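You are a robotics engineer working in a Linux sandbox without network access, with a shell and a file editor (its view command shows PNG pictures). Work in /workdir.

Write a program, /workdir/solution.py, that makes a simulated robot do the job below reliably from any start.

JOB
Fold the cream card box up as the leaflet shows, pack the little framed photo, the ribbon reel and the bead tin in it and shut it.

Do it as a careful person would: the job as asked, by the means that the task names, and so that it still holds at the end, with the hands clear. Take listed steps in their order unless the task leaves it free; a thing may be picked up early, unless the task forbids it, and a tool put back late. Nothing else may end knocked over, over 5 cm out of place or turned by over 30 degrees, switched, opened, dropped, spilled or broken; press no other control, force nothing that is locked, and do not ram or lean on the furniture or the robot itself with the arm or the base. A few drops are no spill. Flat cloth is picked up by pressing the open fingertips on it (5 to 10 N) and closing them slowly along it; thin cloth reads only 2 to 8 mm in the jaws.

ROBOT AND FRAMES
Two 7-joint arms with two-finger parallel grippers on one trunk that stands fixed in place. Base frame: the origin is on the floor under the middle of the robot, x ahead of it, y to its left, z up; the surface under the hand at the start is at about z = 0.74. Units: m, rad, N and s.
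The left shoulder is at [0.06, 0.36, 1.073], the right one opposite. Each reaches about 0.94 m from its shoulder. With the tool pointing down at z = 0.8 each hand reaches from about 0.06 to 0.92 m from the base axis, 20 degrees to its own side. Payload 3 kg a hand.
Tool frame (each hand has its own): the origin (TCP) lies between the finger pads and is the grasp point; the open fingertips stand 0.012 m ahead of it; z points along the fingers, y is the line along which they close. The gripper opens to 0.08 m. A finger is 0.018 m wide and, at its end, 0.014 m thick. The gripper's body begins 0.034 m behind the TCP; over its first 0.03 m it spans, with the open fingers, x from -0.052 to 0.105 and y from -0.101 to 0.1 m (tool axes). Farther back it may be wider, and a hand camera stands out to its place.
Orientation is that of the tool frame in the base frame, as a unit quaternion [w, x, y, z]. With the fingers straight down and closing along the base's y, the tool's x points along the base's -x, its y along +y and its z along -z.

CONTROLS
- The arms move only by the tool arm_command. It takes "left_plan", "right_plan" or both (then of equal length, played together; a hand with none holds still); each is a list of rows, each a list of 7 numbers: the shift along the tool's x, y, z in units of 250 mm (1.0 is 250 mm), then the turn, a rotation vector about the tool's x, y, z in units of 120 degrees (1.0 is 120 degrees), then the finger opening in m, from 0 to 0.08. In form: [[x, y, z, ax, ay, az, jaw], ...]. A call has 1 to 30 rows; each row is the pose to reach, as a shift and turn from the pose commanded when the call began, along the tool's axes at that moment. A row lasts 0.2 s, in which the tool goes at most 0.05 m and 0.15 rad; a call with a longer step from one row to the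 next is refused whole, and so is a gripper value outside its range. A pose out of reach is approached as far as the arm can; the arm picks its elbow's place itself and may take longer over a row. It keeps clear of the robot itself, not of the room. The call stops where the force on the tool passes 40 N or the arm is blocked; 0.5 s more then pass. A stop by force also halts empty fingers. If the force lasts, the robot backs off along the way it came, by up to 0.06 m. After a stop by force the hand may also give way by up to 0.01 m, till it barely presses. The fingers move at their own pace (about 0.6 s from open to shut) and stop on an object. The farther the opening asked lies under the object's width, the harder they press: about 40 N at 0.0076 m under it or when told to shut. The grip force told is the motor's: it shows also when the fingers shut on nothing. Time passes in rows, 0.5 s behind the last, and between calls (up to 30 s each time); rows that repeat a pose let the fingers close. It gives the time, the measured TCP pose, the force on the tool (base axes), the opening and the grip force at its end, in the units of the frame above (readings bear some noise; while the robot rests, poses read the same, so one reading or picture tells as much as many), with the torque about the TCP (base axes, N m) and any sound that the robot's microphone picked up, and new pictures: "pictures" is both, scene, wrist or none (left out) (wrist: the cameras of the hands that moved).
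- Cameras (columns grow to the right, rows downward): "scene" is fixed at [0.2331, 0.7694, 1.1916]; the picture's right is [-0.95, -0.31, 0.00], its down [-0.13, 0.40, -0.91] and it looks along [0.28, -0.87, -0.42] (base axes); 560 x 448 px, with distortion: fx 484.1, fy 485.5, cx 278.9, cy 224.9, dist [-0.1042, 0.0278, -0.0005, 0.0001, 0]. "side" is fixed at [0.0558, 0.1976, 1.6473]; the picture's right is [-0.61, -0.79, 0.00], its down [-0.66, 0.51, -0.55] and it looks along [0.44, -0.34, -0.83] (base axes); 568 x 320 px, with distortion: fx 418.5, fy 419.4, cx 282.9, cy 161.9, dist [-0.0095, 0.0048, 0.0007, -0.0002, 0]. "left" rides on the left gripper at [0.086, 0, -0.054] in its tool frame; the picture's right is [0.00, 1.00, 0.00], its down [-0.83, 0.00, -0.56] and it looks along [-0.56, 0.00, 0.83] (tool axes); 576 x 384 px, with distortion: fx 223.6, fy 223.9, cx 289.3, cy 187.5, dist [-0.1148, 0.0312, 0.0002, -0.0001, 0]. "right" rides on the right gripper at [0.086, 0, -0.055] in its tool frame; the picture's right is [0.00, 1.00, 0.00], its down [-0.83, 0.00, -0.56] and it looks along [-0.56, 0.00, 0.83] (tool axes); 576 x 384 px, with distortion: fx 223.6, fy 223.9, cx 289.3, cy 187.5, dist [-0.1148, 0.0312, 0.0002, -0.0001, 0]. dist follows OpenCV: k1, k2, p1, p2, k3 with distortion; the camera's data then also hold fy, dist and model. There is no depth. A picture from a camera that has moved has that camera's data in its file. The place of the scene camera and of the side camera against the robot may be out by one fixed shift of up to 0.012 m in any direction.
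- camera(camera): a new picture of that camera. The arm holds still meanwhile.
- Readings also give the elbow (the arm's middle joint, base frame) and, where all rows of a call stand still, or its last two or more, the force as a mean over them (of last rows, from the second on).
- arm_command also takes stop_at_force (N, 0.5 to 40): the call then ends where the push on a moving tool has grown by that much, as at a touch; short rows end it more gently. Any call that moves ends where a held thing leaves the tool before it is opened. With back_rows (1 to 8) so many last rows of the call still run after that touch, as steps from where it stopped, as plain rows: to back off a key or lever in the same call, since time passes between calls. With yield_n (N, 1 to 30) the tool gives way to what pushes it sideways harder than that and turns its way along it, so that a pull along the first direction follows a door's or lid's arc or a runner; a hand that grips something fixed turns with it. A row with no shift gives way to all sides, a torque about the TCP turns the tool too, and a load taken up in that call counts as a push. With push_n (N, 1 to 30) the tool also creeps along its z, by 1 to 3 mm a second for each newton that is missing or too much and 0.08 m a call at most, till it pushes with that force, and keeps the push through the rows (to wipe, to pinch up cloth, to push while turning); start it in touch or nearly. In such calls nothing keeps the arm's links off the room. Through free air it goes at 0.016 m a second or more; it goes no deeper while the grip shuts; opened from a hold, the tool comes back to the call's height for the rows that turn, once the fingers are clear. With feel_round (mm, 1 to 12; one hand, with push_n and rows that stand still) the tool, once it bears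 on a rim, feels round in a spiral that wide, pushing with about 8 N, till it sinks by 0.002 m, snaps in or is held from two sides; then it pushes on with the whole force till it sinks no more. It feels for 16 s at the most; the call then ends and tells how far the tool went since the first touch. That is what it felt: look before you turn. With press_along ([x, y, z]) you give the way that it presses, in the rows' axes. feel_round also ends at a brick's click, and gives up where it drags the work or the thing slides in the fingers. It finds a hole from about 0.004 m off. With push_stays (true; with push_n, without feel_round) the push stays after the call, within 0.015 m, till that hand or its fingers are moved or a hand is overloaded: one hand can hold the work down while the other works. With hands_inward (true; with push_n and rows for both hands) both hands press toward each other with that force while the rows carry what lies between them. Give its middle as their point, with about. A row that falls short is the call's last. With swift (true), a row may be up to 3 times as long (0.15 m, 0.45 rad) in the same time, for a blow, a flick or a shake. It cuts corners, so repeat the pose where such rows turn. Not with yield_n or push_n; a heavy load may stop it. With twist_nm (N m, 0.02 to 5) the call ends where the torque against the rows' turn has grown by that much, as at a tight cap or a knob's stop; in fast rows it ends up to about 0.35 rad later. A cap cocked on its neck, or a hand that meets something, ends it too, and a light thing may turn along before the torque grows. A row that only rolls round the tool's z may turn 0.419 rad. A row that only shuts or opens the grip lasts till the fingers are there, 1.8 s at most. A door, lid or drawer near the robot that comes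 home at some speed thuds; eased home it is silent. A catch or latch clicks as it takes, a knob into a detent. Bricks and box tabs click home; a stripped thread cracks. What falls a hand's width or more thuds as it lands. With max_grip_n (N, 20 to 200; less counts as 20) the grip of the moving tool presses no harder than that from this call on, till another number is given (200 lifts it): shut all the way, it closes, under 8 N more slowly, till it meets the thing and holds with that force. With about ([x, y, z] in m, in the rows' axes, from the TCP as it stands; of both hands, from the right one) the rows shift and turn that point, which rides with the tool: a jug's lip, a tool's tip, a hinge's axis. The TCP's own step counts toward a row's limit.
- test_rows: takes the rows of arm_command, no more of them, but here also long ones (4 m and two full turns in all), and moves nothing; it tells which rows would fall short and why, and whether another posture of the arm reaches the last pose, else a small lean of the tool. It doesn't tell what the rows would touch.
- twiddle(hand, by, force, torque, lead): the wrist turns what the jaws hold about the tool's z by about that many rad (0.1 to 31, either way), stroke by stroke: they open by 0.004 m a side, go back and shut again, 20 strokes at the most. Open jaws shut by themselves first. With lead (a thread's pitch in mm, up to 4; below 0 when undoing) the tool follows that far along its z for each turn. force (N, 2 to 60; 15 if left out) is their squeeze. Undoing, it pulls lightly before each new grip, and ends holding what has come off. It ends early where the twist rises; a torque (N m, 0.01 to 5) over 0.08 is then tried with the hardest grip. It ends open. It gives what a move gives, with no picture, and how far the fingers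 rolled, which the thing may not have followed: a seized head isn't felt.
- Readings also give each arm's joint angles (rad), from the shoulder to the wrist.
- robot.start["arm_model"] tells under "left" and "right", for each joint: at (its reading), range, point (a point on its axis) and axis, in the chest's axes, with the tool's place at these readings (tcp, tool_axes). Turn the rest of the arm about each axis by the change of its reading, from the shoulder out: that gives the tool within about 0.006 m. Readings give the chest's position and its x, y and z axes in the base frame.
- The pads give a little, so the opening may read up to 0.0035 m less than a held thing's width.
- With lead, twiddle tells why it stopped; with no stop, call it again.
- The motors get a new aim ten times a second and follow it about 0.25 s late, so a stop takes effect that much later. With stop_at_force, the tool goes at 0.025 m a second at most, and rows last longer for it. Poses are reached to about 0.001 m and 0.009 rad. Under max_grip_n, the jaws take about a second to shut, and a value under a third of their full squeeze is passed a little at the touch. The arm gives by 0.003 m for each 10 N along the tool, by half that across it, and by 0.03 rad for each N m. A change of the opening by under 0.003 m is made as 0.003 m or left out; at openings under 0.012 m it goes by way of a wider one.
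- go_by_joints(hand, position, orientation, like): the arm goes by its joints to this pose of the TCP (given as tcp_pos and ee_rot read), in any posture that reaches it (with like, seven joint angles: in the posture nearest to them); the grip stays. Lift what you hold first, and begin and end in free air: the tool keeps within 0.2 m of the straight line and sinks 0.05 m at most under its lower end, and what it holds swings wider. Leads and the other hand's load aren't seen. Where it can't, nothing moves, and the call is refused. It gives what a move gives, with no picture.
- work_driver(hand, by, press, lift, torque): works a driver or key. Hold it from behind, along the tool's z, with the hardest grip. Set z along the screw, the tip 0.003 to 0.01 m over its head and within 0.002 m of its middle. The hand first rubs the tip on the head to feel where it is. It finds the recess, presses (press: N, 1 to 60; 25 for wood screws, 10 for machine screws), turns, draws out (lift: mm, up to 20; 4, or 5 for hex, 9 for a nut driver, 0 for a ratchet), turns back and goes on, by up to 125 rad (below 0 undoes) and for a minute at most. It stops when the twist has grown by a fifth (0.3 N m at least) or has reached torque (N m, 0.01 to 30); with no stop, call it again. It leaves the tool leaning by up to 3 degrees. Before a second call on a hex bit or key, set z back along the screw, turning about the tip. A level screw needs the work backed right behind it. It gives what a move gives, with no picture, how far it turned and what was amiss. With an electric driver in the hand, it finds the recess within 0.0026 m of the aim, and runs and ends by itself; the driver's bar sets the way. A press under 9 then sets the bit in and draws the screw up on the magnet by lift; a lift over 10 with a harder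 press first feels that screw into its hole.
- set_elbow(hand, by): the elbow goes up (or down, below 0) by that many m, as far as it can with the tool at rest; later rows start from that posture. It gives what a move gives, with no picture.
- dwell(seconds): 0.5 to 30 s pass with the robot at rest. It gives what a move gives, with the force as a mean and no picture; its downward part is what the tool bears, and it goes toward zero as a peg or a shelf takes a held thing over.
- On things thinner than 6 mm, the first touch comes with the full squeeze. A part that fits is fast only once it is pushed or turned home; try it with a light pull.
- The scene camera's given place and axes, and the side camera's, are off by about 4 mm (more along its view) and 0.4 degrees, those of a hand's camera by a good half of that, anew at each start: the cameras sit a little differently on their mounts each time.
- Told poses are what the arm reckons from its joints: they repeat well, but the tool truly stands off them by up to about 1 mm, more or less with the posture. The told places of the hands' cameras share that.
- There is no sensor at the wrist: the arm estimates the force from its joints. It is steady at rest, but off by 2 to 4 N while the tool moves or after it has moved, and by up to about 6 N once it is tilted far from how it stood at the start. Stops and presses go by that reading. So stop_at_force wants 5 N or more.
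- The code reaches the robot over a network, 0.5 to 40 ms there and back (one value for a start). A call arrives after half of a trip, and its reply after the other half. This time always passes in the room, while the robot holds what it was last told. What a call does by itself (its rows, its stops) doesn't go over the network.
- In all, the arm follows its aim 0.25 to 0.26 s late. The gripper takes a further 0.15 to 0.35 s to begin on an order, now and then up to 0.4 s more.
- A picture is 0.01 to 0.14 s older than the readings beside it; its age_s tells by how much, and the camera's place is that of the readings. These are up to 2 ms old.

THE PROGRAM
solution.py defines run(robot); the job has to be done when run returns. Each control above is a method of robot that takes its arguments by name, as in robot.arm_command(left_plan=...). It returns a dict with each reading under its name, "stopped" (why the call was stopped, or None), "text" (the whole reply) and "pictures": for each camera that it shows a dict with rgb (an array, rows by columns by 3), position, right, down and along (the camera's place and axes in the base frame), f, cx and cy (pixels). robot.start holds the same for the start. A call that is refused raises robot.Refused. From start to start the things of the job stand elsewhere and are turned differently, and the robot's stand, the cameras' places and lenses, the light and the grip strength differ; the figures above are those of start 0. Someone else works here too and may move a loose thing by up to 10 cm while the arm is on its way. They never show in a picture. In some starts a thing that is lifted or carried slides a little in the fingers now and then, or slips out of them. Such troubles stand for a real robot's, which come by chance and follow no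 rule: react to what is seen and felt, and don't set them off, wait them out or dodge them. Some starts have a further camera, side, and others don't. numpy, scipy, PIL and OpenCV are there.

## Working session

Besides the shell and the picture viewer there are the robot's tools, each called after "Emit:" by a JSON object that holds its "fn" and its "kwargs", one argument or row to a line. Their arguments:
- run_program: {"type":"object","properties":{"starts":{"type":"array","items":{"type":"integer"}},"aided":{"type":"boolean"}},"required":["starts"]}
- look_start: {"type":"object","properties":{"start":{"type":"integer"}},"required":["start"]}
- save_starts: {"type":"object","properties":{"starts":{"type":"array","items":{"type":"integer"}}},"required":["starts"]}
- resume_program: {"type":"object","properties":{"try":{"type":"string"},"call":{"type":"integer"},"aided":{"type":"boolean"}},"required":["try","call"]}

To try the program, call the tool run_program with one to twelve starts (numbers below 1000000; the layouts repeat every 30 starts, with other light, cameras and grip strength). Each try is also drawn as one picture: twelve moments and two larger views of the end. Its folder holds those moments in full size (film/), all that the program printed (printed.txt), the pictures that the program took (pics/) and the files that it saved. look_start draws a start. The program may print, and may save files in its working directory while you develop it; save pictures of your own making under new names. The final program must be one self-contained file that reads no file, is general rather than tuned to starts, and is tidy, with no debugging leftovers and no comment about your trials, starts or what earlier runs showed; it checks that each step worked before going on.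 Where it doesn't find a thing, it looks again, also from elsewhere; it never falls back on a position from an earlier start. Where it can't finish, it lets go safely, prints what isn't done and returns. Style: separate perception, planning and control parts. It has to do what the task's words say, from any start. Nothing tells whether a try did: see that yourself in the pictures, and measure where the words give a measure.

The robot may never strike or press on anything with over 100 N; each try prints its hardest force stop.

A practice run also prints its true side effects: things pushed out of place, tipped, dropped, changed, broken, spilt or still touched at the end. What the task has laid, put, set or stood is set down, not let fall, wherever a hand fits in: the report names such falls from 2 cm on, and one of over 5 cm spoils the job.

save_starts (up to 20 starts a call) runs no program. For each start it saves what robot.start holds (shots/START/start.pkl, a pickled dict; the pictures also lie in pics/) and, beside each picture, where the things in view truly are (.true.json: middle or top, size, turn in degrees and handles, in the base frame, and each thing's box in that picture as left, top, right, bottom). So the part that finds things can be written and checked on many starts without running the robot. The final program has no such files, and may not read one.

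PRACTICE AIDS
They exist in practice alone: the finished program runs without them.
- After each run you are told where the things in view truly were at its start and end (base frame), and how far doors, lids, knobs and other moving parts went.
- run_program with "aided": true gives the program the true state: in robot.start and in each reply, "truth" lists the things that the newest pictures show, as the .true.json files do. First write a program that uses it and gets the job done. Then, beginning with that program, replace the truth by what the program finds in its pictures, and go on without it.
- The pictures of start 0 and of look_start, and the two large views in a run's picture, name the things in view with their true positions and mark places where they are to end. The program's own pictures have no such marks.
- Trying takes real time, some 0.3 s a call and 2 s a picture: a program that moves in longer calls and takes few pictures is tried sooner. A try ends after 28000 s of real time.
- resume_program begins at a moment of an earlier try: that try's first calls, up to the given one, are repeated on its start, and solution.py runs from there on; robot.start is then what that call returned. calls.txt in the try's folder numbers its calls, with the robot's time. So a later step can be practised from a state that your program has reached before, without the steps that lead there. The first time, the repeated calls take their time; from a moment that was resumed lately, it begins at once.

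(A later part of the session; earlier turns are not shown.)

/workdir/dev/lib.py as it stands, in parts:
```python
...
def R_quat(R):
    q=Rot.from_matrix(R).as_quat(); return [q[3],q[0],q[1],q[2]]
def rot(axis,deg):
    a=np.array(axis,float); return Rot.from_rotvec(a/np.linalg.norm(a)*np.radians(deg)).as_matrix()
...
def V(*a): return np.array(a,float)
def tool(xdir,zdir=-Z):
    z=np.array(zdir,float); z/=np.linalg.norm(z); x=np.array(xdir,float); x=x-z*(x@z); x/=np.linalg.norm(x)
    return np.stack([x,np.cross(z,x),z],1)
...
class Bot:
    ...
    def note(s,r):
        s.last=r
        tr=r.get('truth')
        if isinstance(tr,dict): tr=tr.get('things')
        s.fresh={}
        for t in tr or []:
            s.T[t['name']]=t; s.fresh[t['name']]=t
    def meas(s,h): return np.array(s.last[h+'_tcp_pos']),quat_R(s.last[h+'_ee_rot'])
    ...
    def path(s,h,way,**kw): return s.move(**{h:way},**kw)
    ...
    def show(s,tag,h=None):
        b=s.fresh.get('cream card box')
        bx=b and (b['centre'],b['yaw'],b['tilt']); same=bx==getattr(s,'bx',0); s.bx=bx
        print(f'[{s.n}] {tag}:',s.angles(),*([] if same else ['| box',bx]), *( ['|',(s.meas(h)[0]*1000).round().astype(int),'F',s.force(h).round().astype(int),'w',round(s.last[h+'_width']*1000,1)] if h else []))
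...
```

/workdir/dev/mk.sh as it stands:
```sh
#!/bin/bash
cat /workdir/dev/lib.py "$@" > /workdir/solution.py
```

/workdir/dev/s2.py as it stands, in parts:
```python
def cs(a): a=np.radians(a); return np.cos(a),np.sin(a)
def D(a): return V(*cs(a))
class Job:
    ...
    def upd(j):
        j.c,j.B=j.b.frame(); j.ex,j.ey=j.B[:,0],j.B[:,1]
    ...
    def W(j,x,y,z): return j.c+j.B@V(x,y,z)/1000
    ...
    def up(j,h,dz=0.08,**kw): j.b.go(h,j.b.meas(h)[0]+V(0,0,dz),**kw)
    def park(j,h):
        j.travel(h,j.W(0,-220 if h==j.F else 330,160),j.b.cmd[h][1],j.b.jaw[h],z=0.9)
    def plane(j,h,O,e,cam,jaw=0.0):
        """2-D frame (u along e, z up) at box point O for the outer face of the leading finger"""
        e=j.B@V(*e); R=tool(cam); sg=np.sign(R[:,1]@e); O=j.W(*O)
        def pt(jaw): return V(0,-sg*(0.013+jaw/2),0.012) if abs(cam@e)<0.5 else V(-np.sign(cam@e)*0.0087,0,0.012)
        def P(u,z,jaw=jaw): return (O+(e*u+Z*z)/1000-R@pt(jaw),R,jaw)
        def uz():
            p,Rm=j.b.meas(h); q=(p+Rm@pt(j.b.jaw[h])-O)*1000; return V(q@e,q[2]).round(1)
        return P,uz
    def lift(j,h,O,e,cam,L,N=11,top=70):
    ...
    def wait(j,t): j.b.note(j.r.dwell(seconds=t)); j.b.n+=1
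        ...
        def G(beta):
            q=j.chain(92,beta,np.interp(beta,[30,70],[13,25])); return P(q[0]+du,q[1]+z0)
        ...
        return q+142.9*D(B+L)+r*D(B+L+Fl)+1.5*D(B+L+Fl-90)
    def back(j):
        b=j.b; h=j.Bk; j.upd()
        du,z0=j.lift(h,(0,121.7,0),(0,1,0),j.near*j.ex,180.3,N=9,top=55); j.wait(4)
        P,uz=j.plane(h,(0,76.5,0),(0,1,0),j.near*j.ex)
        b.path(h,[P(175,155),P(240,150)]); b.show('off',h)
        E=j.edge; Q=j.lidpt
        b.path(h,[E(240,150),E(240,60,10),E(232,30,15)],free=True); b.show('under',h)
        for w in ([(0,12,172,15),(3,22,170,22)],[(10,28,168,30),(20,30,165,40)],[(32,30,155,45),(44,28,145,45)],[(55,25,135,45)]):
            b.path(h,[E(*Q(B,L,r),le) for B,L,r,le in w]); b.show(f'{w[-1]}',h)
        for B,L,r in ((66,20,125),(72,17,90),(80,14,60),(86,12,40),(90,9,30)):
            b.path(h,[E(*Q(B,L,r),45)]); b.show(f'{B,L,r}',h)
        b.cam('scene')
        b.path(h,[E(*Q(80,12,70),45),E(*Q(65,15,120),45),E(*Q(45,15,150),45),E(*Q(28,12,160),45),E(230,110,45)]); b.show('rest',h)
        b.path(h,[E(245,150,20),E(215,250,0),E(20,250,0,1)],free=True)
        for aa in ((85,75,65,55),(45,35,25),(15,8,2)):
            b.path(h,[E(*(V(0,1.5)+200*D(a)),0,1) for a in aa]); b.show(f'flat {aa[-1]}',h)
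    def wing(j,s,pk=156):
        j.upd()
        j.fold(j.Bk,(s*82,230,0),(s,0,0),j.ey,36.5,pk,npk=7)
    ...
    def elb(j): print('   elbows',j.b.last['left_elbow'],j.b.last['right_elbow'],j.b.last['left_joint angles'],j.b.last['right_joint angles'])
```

Emit:
{"fn": "resume_program", "kwargs": {
  "try": "046_start5",
  "call": 134,
  "aided": true
}}

```text
start 5: the program ran to its end; ended at 344 s after 5 calls; force stops 0; side effects: gb box is still touched; picture: runs/047_start5/film.png
truly, at the start (base frame, m): cream card box middle [0.512, -0.013, 0.741], turned -177.0 degrees; little framed photo middle [0.645, 0.23, 0.748], turned -71.0 degrees; cream card box inside top [0.512, -0.014, 0.743], turned -177.0 degrees; ribbon reel middle [0.509, 0.235, 0.749], turned -103.0 degrees; bead tin middle [0.553, -0.365, 0.749], turned -85.0 degrees; cream card box lid middle [0.521, -0.206, 0.741], turned to 0.0 degrees (shut 90.0, open 0.0); cream card box right lid wing middle [0.422, -0.213, 0.741], turned to 0.0 degrees (shut 90.0, open 0.0); cream card box back wall middle [0.516, -0.112, 0.741], turned to -0.0 degrees (shut 90.0, open 0.0); cream card box lid flap middle [0.525, -0.295, 0.741], turned to 0.0 degrees (shut 90.0, open 0.0); cream card box right back ear middle [0.408, -0.117, 0.741], turned to 0.0 degrees (shut 90.0, open 0.0); cream card box left front ear middle [0.616, 0.094, 0.741], turned to -0.0 degrees (shut 90.0, open 0.0); cream card box inner wall middle [0.504, 0.138, 0.741], turned to 0.0 degrees (shut 90.0, open 0.0); cream card box left lid wing middle [0.62, -0.204, 0.741], turned to 0.0 degrees (shut 90.0, open 0.0); cream card box wall top middle [0.506, 0.112, 0.741], turned to -0.0 degrees (shut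 90.0, open 0.0); cream card box front wall middle [0.507, 0.086, 0.741], turned to -0.0 degrees (shut 90.0, open 0.0); cream card box left back ear middle [0.625, -0.106, 0.741], turned to 0.0 degrees (shut 90.0, open 0.0)
truly, at the end (base frame, m): cream card box middle [0.51, -0.013, 0.741], turned -177.0 degrees; little framed photo middle [0.645, 0.23, 0.748], turned -71.0 degrees; cream card box inside top [0.51, -0.014, 0.743], turned -177.0 degrees; ribbon reel middle [0.509, 0.235, 0.749], turned -103.0 degrees; bead tin middle [0.556, -0.374, 0.749], turned -81.0 degrees; cream card box inner wall middle [0.506, 0.057, 0.765], turned to 93.5 degrees (shut 90.0, open 0.0); cream card box front wall middle [0.506, 0.064, 0.764], turned to 89.4 degrees (shut 90.0, open 0.0); cream card box wall top middle [0.506, 0.061, 0.787], turned to 85.5 degrees (shut 90.0, open 0.0); cream card box left side middle [0.596, -0.008, 0.764], turned to 89.4 degrees (shut 90.0, open 0.0); cream card box right side middle [0.423, -0.017, 0.764], turned to 89.5 degrees (shut 90.0, open 0.0); cream card box right back ear middle [0.452, -0.088, 0.764], turned to 93.1 degrees (shut 90.0, open 0.0); cream card box left back ear middle [0.574, -0.082, 0.764], turned to 91.7 degrees (shut 90.0, open 0.0); cream card box back wall middle [0.515, -0.112, 0.741], turned to 0.0 degrees (shut 90.0, open 0.0); cream card box lid middle [0.519, -0.205, 0.753], turned to 9.4 degrees (shut 90.0, open 0.0); cream card box left lid wing middle [0.619, -0.203, 0.754], turned to 0.3 degrees (shut 90.0, open 0.0); cream card box right lid wing middle [0.421, -0.213, 0.754], turned to 0.2 degrees (shut 90.0, open 0.0)
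truly, parts that move: cream card box lid turns from 90 (shut) to 0 (open) degrees: 0 at the start, -0.1 to 121.2 on the way, 9.4 at the end; cream card box right lid wing turns from 90 (shut) to 0 (open) degrees: 0 at the start, 0 to 0.2 on the way, 0.2 at the end; cream card box back wall turns from 90 (shut) to 0 (open) degrees: -0 at the start, -0 to 12.4 on the way, 0 at the end; cream card box lid flap turns from 90 (shut) to 0 (open) degrees: 0 at the start, 0 to 3.8 on the way, 0.9 at the end; cream card box right back ear turns from 90 (shut) to 0 (open) degrees: 0 at the start, 0 to 93.2 on the way, 93.1 at the end; cream card box left front ear turns from 90 (shut) to 0 (open) degrees: -0 at the start, -0 to -0 on the way, -0 at the end; cream card box inner wall turns from 90 (shut) to 0 (open) degrees: 0 at the start, 0 to 93.5 on the way, 93.5 at the end; cream card box left lid wing turns from 90 (shut) to 0 (open) degrees: 0 at the start, 0 to 0.3 on the way, 0.3 at the end
[1] held: Rs=90 Ls=90 RBe=93 LBe=92 F=89 T=86 I=94 L=2 | box ([0.51, -0.013, 0.741], -177.0, 0)
[2] rel: Rs=90 Ls=89 RBe=93 LBe=92 F=89 T=86 I=94 L=9 | [ 517 -134  948] F [ 0 -1 -1] w 0.0
[3] later: Rs=90 Ls=89 RBe=93 LBe=92 F=89 T=86 I=94 L=9
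   elbows [0.343, 0.345, 1.2358] [0.1329, -0.2781, 1.38] [-0.148, 0.853, 0.761, 2.046, -0.997, 0.663, -0.23] [-1.559, -0.145, 2.018, 2.337, 0.194, 0.749, -1.304]
dict_keys(['stopped', 'text', 'clock', 'left_tcp_pos', 'left_ee_rot', 'left_contact_force', 'left_moment', 'left_width', 'left_grasp_force', 'left_joint angles', 'left_elbow', 'right_tcp_pos', 'right_ee_rot', 'right_contact_force', 'right_moment', 'right_width', 'right_grasp_force', 'right_joint angles', 'right_elbow', "right joints allow a turn about the tool's z of", 'chest position', 'chest axes', 'truth', 'pictures', 'arm_model'])
   elbows [0.343, 0.345, 1.2358] [0.0822, -0.1651, 1.334] [-0.148, 0.853, 0.761, 2.046, -0.997, 0.663, -0.23] [-1.25, -0.571, 1.67, 2.292, 0.737, 0.93, -1.681]
right_moment: [0.26, 0.0, 0.19]
right_width: 0.0
right_grasp_force: 22.8
right_joint angles: [-1.25, -0.571, 1.67, 2.292, 0.737, 0.93, -1.681]
right_elbow: [0.0822, -0.1651, 1.334]
chest position: [-0.0005, 0.0001, 1.0731]
chest axes: [[1.0, 0.0, 0.0004], [0.0, 1.0, -0.0001], [-0.0004, 0.0001, 1.0]]
   elbows [0.343, 0.345, 1.2358] [0.131, -0.2713, 1.3789] [-0.148, 0.853, 0.761, 2.046, -0.997, 0.663, -0.23] [-1.506, -0.168, 1.965, 2.335, 0.227, 0.752, -1.328]
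orce: 23.4
right_joint angles: [-1.506, -0.168, 1.965, 2.335, 0.227, 0.752, -1.328]
right_elbow: [0.131, -0.2713, 1.3789]
right hand out of reach, approached as far as the arm can: row 1
chest position: [-0.0005, -0.0001, 1.0731]
chest axes: [[1.0, 0.0, 0.0004], [0.0, 1.0, 0.0], [-0.0004, 0.0, 1.0]]
```

```bash
cd /workdir; python3 - <<'EOF'
s=open('dev/s2.py').read()
a=s.index("    def back(j):"); b_=s.index("    def wing(j,")
s=s[:a]+'''    def G(j,B,L,tilt=0,jaw=0.0,ext=0):
        q=V(0,1.5)+45.2*D(B)+(142.9+ext)*D(B+L)+j.gd*D(90+tilt)
        return (j.W(0,76.5+q[0],q[1]),rot(j.ex,tilt)@tool(j.near*j.ex),jaw)
    def fork(j,u,z,jaw):
        return (j.W(0,76.5+u-jaw/2,z+12),tool(j.near*j.ex),jaw/1000)
    def grab1(j):
        b=j.b; h=j.Bk; j.upd()
        du,z0=j.lift(h,(0,121.7,0),(0,1,0),j.near*j.ex,180.3,N=9,top=55); j.wait(3)
        P,uz=j.plane(h,(0,76.5,0),(0,1,0),j.near*j.ex)
        b.path(h,[P(175,155),P(205,150)]); b.show('off',h)
        tip=lambda a:V(45.2,1.5)+180.3*D(a)+V(1.5,-20)
        b.path(h,[j.fork(240,150,70),j.fork(240,100,70),j.fork(236,50,70),j.fork(*tip(15),70)],free=True); b.show('under',h)
        b.path(h,[j.fork(*tip(a),70) for a in range(20,76,5)]); b.show('75',h)
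        j.gd=29.4
        b.path(h,[j.fork(*tip(75),w) for w in (50,30,15)]+[j.G(0,75,0,0.008)]+[j.G(0,75)]*4); b.show('grip',h)
        p,R,_=j.G(0,75); d=j.ey*cs(75)[0]+Z*cs(75)[1]
        b.path(h,[(p-d*0.016,R)],stop_at_force=7); b.show('seat',h)
        e=(b.meas(h)[0]-p)@d*1000; j.gd+=e; print(e)
    def back(j,t=2):
        b=j.b; h=j.Bk
        for w in ([(10,68),(20,58),(30,48)],[(40,38),(50,30)]):
            b.path(h,[j.G(*a) for a in w]); b.show(w[-1],h)
        j.wait(3)
        for w in ([(40,25),(30,18),(25,8,0,0,1.5),(24,0,0,0,1.5)],[(24,-10,0,0,1.5),(27,-18)],[(36,-25),(45,-30)],[(55,-36),(65,-40)],[(76,-43),(87,-45)]):
            b.path(h,[j.G(*a) for a in w]); b.show(w[-1],h)
        j.wait(t)
    def flatten(j):
        b=j.b; h=j.Bk
        for w in ([(70,-35),(52,-20),(46,-8,0,0,1.5),(45,0,0,0,1.5)],[(44,10,0,0,1.5),(40,22)],[(25,33),(10,40),(0,42,0,0,-2.5)]):
            b.path(h,[j.G(*a) for a in w]); b.show(w[-1],h)
        j.wait(10)
        b.path(h,[j.G(0,a,0,0,2) for a in (30,20,10,1)]); b.show('flat',h); j.wait(6)
        p,R,_=j.G(0,1); b.path(h,[(p,R,0.03)]*3+[(p+j.ey*-0.005+Z*0.07,R,0.05)]); b.show('free',h)
'''+s[b_:]
s+='''
    def home(j,h):
        b=j.b; p,R=b.meas(h)
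        r=j.r.go_by_joints(hand=h,position=list(p),orientation=R_quat(R),like=[0,0.3,0.1,2.2,0,0.7,b.last[h+'_joint angles'][6]]); b.note(r); b.n+=1; b.cmd[h]=list(b.meas(h)); j.elb()
'''
open('dev/s2.py','w').write(s)
EOF
cat > dev/e6.py <<'EOF'
def run(robot):
    j=Job(robot); b=j.b
    j.grab1(); j.back(); j.flatten(); j.elb()
    j.park(j.Bk); j.up(j.F,0.1); b.show('F off'); j.upd(); j.home(j.Bk)
EOF
sh dev/mk.sh dev/s2.py dev/e6.py
```

```text
(no output)
```

Emit:
{"fn": "resume_program", "kwargs": {
  "try": "044_start5",
  "call": 111,
  "aided": true
}}

```text
start 5: the program ran to its end; ended at 343 s after 30 calls; force stops 0; side effects: none; picture: runs/048_start5/film.png
truly, at the start (base frame, m): cream card box middle [0.512, -0.013, 0.741], turned -177.0 degrees; little framed photo middle [0.645, 0.23, 0.748], turned -71.0 degrees; cream card box inside top [0.512, -0.014, 0.743], turned -177.0 degrees; ribbon reel middle [0.509, 0.235, 0.749], turned -103.0 degrees; bead tin middle [0.553, -0.365, 0.749], turned -85.0 degrees; cream card box lid middle [0.521, -0.206, 0.741], turned to 0.0 degrees (shut 90.0, open 0.0); cream card box right lid wing middle [0.422, -0.213, 0.741], turned to 0.0 degrees (shut 90.0, open 0.0); cream card box back wall middle [0.516, -0.112, 0.741], turned to -0.0 degrees (shut 90.0, open 0.0); cream card box lid flap middle [0.525, -0.295, 0.741], turned to 0.0 degrees (shut 90.0, open 0.0); cream card box right back ear middle [0.408, -0.117, 0.741], turned to 0.0 degrees (shut 90.0, open 0.0); cream card box left front ear middle [0.616, 0.094, 0.741], turned to -0.0 degrees (shut 90.0, open 0.0); cream card box inner wall middle [0.504, 0.138, 0.741], turned to 0.0 degrees (shut 90.0, open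 0.0); cream card box left lid wing middle [0.62, -0.204, 0.741], turned to 0.0 degrees (shut 90.0, open 0.0); cream card box wall top middle [0.506, 0.112, 0.741], turned to -0.0 degrees (shut 90.0, open 0.0); cream card box front wall middle [0.507, 0.086, 0.741], turned to -0.0 degrees (shut 90.0, open 0.0); cream card box left back ear middle [0.625, -0.106, 0.741], turned to 0.0 degrees (shut 90.0, open 0.0)
truly, at the end (base frame, m): cream card box middle [0.51, -0.014, 0.741], turned -177.0 degrees; little framed photo middle [0.645, 0.23, 0.748], turned -71.0 degrees; cream card box inside top [0.51, -0.016, 0.743], turned -177.0 degrees; ribbon reel middle [0.509, 0.235, 0.749], turned -103.0 degrees; bead tin middle [0.556, -0.374, 0.749], turned -81.0 degrees; cream card box wall top middle [0.506, 0.059, 0.787], turned to 85.5 degrees (shut 90.0, open 0.0); cream card box inner wall middle [0.506, 0.055, 0.765], turned to 93.5 degrees (shut 90.0, open 0.0); cream card box front wall middle [0.506, 0.062, 0.764], turned to 89.4 degrees (shut 90.0, open 0.0); cream card box lid flap middle [0.525, -0.284, 0.787], turned to 50.3 degrees (shut 90.0, open 0.0); cream card box left side middle [0.597, -0.01, 0.764], turned to 89.4 degrees (shut 90.0, open 0.0); cream card box right side middle [0.424, -0.019, 0.764], turned to 89.5 degrees (shut 90.0, open 0.0); cream card box right back ear middle [0.453, -0.089, 0.764], turned to 92.8 degrees (shut 90.0, open 0.0); cream card box left back ear middle [0.575, -0.083, 0.764], turned to 91.3 degrees (shut 90.0, open 0.0); cream card box back wall middle [0.515, -0.113, 0.743], turned to 2.6 degrees (shut 90.0, open 0.0); cream card box lid middle [0.52, -0.206, 0.757], turned to 8.5 degrees (shut 90.0, open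 0.0); cream card box right lid wing middle [0.422, -0.214, 0.758], turned to 0.2 degrees (shut 90.0, open 0.0)
truly, parts that move: cream card box lid turns from 90 (shut) to 0 (open) degrees: 0 at the start, -0.1 to 75.4 on the way, 8.5 at the end; cream card box right lid wing turns from 90 (shut) to 0 (open) degrees: 0 at the start, 0 to 0.2 on the way, 0.2 at the end; cream card box back wall turns from 90 (shut) to 0 (open) degrees: -0 at the start, -0 to 24.8 on the way, 2.6 at the end; cream card box lid flap turns from 90 (shut) to 0 (open) degrees: 0 at the start, 0 to 88.5 on the way, 50.3 at the end; cream card box right back ear turns from 90 (shut) to 0 (open) degrees: 0 at the start, 0 to 93.2 on the way, 92.8 at the end; cream card box left front ear turns from 90 (shut) to 0 (open) degrees: -0 at the start, -0 to -0 on the way, -0 at the end; cream card box inner wall turns from 90 (shut) to 0 (open) degrees: 0 at the start, 0 to 93.5 on the way, 93.5 at the end; cream card box left lid wing turns from 90 (shut) to 0 (open) degrees: 0 at the start, 0 to 0.3 on the way, 0.3 at the end
-148  908] F [-1 -3  0] w 70.3
[10] grip: Rs=90 Ls=90 RBe=93 LBe=92 F=89 T=86 I=94 B=11 L=64 Fl=14 | box ([0.51, -0.013, 0.741], -177.0, 0) | [ 518 -171  909] F [-3  0 -1] w 2.6
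[11] seat: Rs=90 Ls=90 RBe=93 LBe=92 F=89 T=86 I=94 L=75 Fl=13 | [ 518 -169  902] F [ 0 -1  3] w 2.7
-7.641367544765138
[12] (30, 48): Rs=90 Ls=90 RBe=93 LBe=92 F=89 T=86 I=94 B=14 L=63 Fl=10 | box ([0.51, -0.013, 0.745], -177.0, 3) | [ 517 -158  924] F [-1  0 -2] w 2.6
[13] (50, 30): Rs=90 Ls=90 RBe=93 LBe=92 F=89 T=86 I=94 B=24 L=56 Fl=5 | box ([0.51, -0.013, 0.747], -177.0, 4) | [ 516 -142  938] F [ 2  1 -4] w 2.6
[15] (24, 0, 0, 0, 1.5): Rs=90 Ls=90 RBe=93 LBe=92 F=89 T=86 I=94 L=33 Fl=56 | box ([0.511, -0.022, 0.741], -177.0, 0) | [ 523 -263  842] F [-1 -1  3] w 2.7
[16] (27, -18): Rs=90 Ls=90 RBe=93 LBe=92 F=89 T=86 I=94 L=18 Fl=72 | box ([0.509, -0.014, 0.742], -177.0, 0) | [ 523 -271  807] F [-2 -2  1] w 2.7
[17] (45, -30): Rs=90 Ls=90 RBe=93 LBe=92 F=89 T=86 I=94 L=28 Fl=61 | box ([0.509, -0.013, 0.741], -177.0, 0) | [ 523 -260  833] F [-1 -1  0] w 2.7
[18] (65, -40): Rs=90 Ls=90 RBe=93 LBe=91 F=89 T=86 I=94 B=7 L=36 Fl=48 | box ([0.509, -0.012, 0.741], -177.0, 0) | [ 521 -238  866] F [-2 -1  1] w 2.7
[19] (87, -45): Rs=90 Ls=90 RBe=93 LBe=91 F=89 T=86 I=94 B=14 L=47 Fl=28 | box ([0.51, -0.012, 0.743], -177.0, 1) | [ 520 -198  904] F [-2  0 -1] w 2.7
[21] (45, 0, 0, 0, 1.5): Rs=90 Ls=90 RBe=93 LBe=91 F=89 T=86 I=94 B=16 L=31 Fl=39 | box ([0.51, -0.013, 0.746], -177.0, 3) | [ 520 -223  896] F [ 0  2 -4] w 2.6
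[22] (40, 22): Rs=90 Ls=90 RBe=93 LBe=91 F=89 T=86 I=94 B=19 L=43 Fl=25 | box ([0.51, -0.014, 0.745], -177.0, 3) | [ 519 -191  918] F [-1  0 -2] w 2.6
[23] (0, 42, 0, 0, -2.5): Rs=90 Ls=90 RBe=93 LBe=91 F=89 T=86 I=94 L=41 Fl=49 | box ([0.509, -0.01, 0.741], -177.0, 0) | [ 522 -239  857] F [-1 -1  2] w 2.6
[25] flat: Rs=90 Ls=90 RBe=93 LBe=91 F=89 T=86 I=94 Fl=88 | box ([0.51, -0.015, 0.741], -177.0, 0) | [ 524 -280  766] F [-1 -1  1] w 2.6
[27] free: Rs=90 Ls=89 RBe=93 LBe=91 F=89 T=86 I=94 B=3 L=8 Fl=50 | box ([0.51, -0.014, 0.741], -177.0, 0) | [ 524 -272  836] F [ 0 -1 -1] w 49.7
   elbows [0.341, 0.3419, 1.2389] [0.222, -0.3989, 1.354] [-0.136, 0.841, 0.745, 2.049, -0.976, 0.653, -0.239] [-0.552, 0.314, 0.677, 2.473, -0.461, 0.464, 0.466]
[29] F off: Rs=90 Ls=89 RBe=93 LBe=91 F=89 T=86 I=94 B=3 L=8 Fl=50
   elbows [0.3001, 0.3619, 1.295] [0.16, -0.357, 1.3841] [-0.293, 0.654, 0.955, 2.119, -0.785, 0.773, -0.351] [0.014, 0.056, 0.026, 2.505, -0.009, 0.581, -0.007]
```

```bash
cd /workdir; ls; ls dev; cat dev/lib.py; cat dev/mk.sh
```

```text
dev
out
pics
runs
shots
solution.py
start0
common.py
e1.py
e2.py
e3.py
e4.py
e5.py
e6.py
lib.py
mk.sh
mont.py
s1.py
s2.py
top.py
import numpy as np, cv2
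from scipy.spatial.transform import Rotation as Rot
np.set_printoptions(precision=4,suppress=True,linewidth=200)
def quat_R(q): return Rot.from_quat([q[1],q[2],q[3],q[0]]).as_matrix()
def R_quat(R):
    q=Rot.from_matrix(R).as_quat(); return [q[3],q[0],q[1],q[2]]
def rot(axis,deg):
    a=np.array(axis,float); return Rot.from_rotvec(a/np.linalg.norm(a)*np.radians(deg)).as_matrix()
X,Y,Z=np.eye(3)
DOWN=np.diag([-1.,1.,-1.])
def V(*a): return np.array(a,float)
def tool(xdir,zdir=-Z):
    z=np.array(zdir,float); z/=np.linalg.norm(z); x=np.array(xdir,float); x=x-z*(x@z); x/=np.linalg.norm(x)
    return np.stack([x,np.cross(z,x),z],1)
SHORT={'right side':'Rs','left side':'Ls','right front ear':'RFe','left front ear':'LFe','right back ear':'RBe','left back ear':'LBe','front wall':'F','wall top':'T','inner wall':'I','back wall':'B','lid':'L','lid flap':'Fl','right lid wing':'Rw','left lid wing':'Lw'}
class Bot:
    def __init__(s,robot):
        s.r=robot; s.last=robot.start; s.T={}; s.n=0
        s.cmd={h:[np.array(s.last[h+'_tcp_pos']),quat_R(s.last[h+'_ee_rot'])] for h in ('left','right')}
        s.jaw={h:min(0.08,max(0,s.last[h+'_width'])) for h in s.cmd}
        s.note(s.last)
    def note(s,r):
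        s.last=r
        tr=r.get('truth')
        if isinstance(tr,dict): tr=tr.get('things')
        s.fresh={}
        for t in tr or []:
            s.T[t['name']]=t; s.fresh[t['name']]=t
    def meas(s,h): return np.array(s.last[h+'_tcp_pos']),quat_R(s.last[h+'_ee_rot'])
    def force(s,h): return np.array(s.last[h+'_contact_force'])
    def split(s,h,R):
        z=R[:,2]; ax=np.cross(-Z,z); n=np.linalg.norm(ax)
        t=ax/n*np.arctan2(n,-z[2]) if n>1e-9 else np.zeros(3)
        x=Rot.from_rotvec(-t).apply(R[:,0]); sg=1 if h=='left' else -1
        az=(sg*np.arctan2(x[1],x[0])+np.radians(81))%(2*np.pi)-np.radians(81)
        return np.r_[t,sg*az]
    def join(s,q): return Rot.from_rotvec(q[:3]).as_matrix()@tool([np.cos(q[3]),np.sin(q[3]),0])
    def dense(s,h,way,step,astep):
        p0,R0=s.cmd[h]; j0=s.jaw[h]; out=[]
        for w in way:
            p=np.array(w[0],float); R=R0 if w[1] is None else w[1]; j=w[2] if len(w)>2 else j0
            q0,q=s.split(h,R0),s.split(h,R)
            n=int(max(np.linalg.norm(p-p0)/step,(np.linalg.norm((q-q0)[:3])*0.6+np.linalg.norm(q-q0)*0.75)/astep)-1e-6)+1
            for k in range(1,n+1): out.append((p0+(p-p0)*k/n,s.join(q0+(q-q0)*k/n),j))
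            p0,R0,j0=p,R,j
        return out
    def move(s,left=None,right=None,step=0.045,astep=0.11,pics='none',free=False,**kw):
        P={h:s.dense(h,w,step,astep) for h,w in (('left',left),('right',right)) if w}
        n=max(len(v) for v in P.values())
        for h in P: P[h]+= [P[h][-1]]*(n-len(P[h]))
        i=0
        while i<n:
            j=min(n,i+30)
            for h in P:
                for k in range(i,j):
                    if np.linalg.norm(Rot.from_matrix(s.cmd[h][1].T@P[h][k][1]).as_rotvec())>2.0: j=min(j,k); break
            a={}
            for h in P:
                p0,R0=s.cmd[h]
                a[h+'_plan']=[[float(v) for v in list(R0.T@(p-p0)/0.25)+list(Rot.from_matrix(R0.T@R).as_rotvec()/np.radians(120))+[jw]] for p,R,jw in P[h][i:j]]
            r=s.r.arm_command(**a,pictures=pics if j==n else 'none',**kw); s.n+=1
            s.note(r)
            for h in P:
                p,R,jw=P[h][j-1]; s.jaw[h]=jw
                pm,Rm=s.meas(h)
                if r['stopped'] or 'push_n' in kw or h+' hand out of reach' in r['text']:
                    s.cmd[h]=[pm,Rm]
                elif free:
                    e=np.linalg.norm(pm-p); k=max(0.4,1-0.0007/max(e,1e-6)) if j==n else 0
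                    s.cmd[h]=[p+k*(pm-p),R@Rot.from_rotvec(0.3*Rot.from_matrix(R.T@Rm).as_rotvec()).as_matrix()]
                else: s.cmd[h]=[p,R]
            ex=[l for l in r['text'].split('\n') if not l.startswith(('left_','right_','chest','clock','left joints allow','right joints allow','stops so far'))]
            if ex and not (r['stopped'] and 'changed by as much' in r['text'] and len(ex)==1): print('   !',s.n,' | '.join(ex).replace('the force on the tool changed by as much as was asked; the commanded pose now lies on the row\'s line, as far along as the tool got','touch')[:220])
            if r['stopped'] or any(np.linalg.norm(s.cmd[h][0]-P[h][j-1][0])>0.006 for h in P): break
            i=j
        return r
    def go(s,h,p,R=None,jaw=None,**kw):
        return s.move(**{h:[(p,R,s.jaw[h] if jaw is None else jaw)]},**kw)
    def path(s,h,way,**kw): return s.move(**{h:way},**kw)
    def cam(s,c):
        r=s.r.camera(camera=c); s.n+=1; s.note(r); return r
    def angles(s):
        return ' '.join(f"{v}={s.fresh['cream card box '+k]['now']:.0f}" for k,v in SHORT.items() if 'cream card box '+k in s.fresh and abs(s.fresh['cream card box '+k]['now'])>1.5)
    def show(s,tag,h=None):
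        b=s.fresh.get('cream card box')
        bx=b and (b['centre'],b['yaw'],b['tilt']); same=bx==getattr(s,'bx',0); s.bx=bx
        print(f'[{s.n}] {tag}:',s.angles(),*([] if same else ['| box',bx]), *( ['|',(s.meas(h)[0]*1000).round().astype(int),'F',s.force(h).round().astype(int),'w',round(s.last[h+'_width']*1000,1)] if h else []))
    def frame(s):
        b=s.T['cream card box']; c=np.array(b['centre']); c[2]=0.74
        yaw=b['yaw']
        return c,rot(Z,yaw)
#!/bin/bash
cat /workdir/dev/lib.py "$@" > /workdir/solution.py
```

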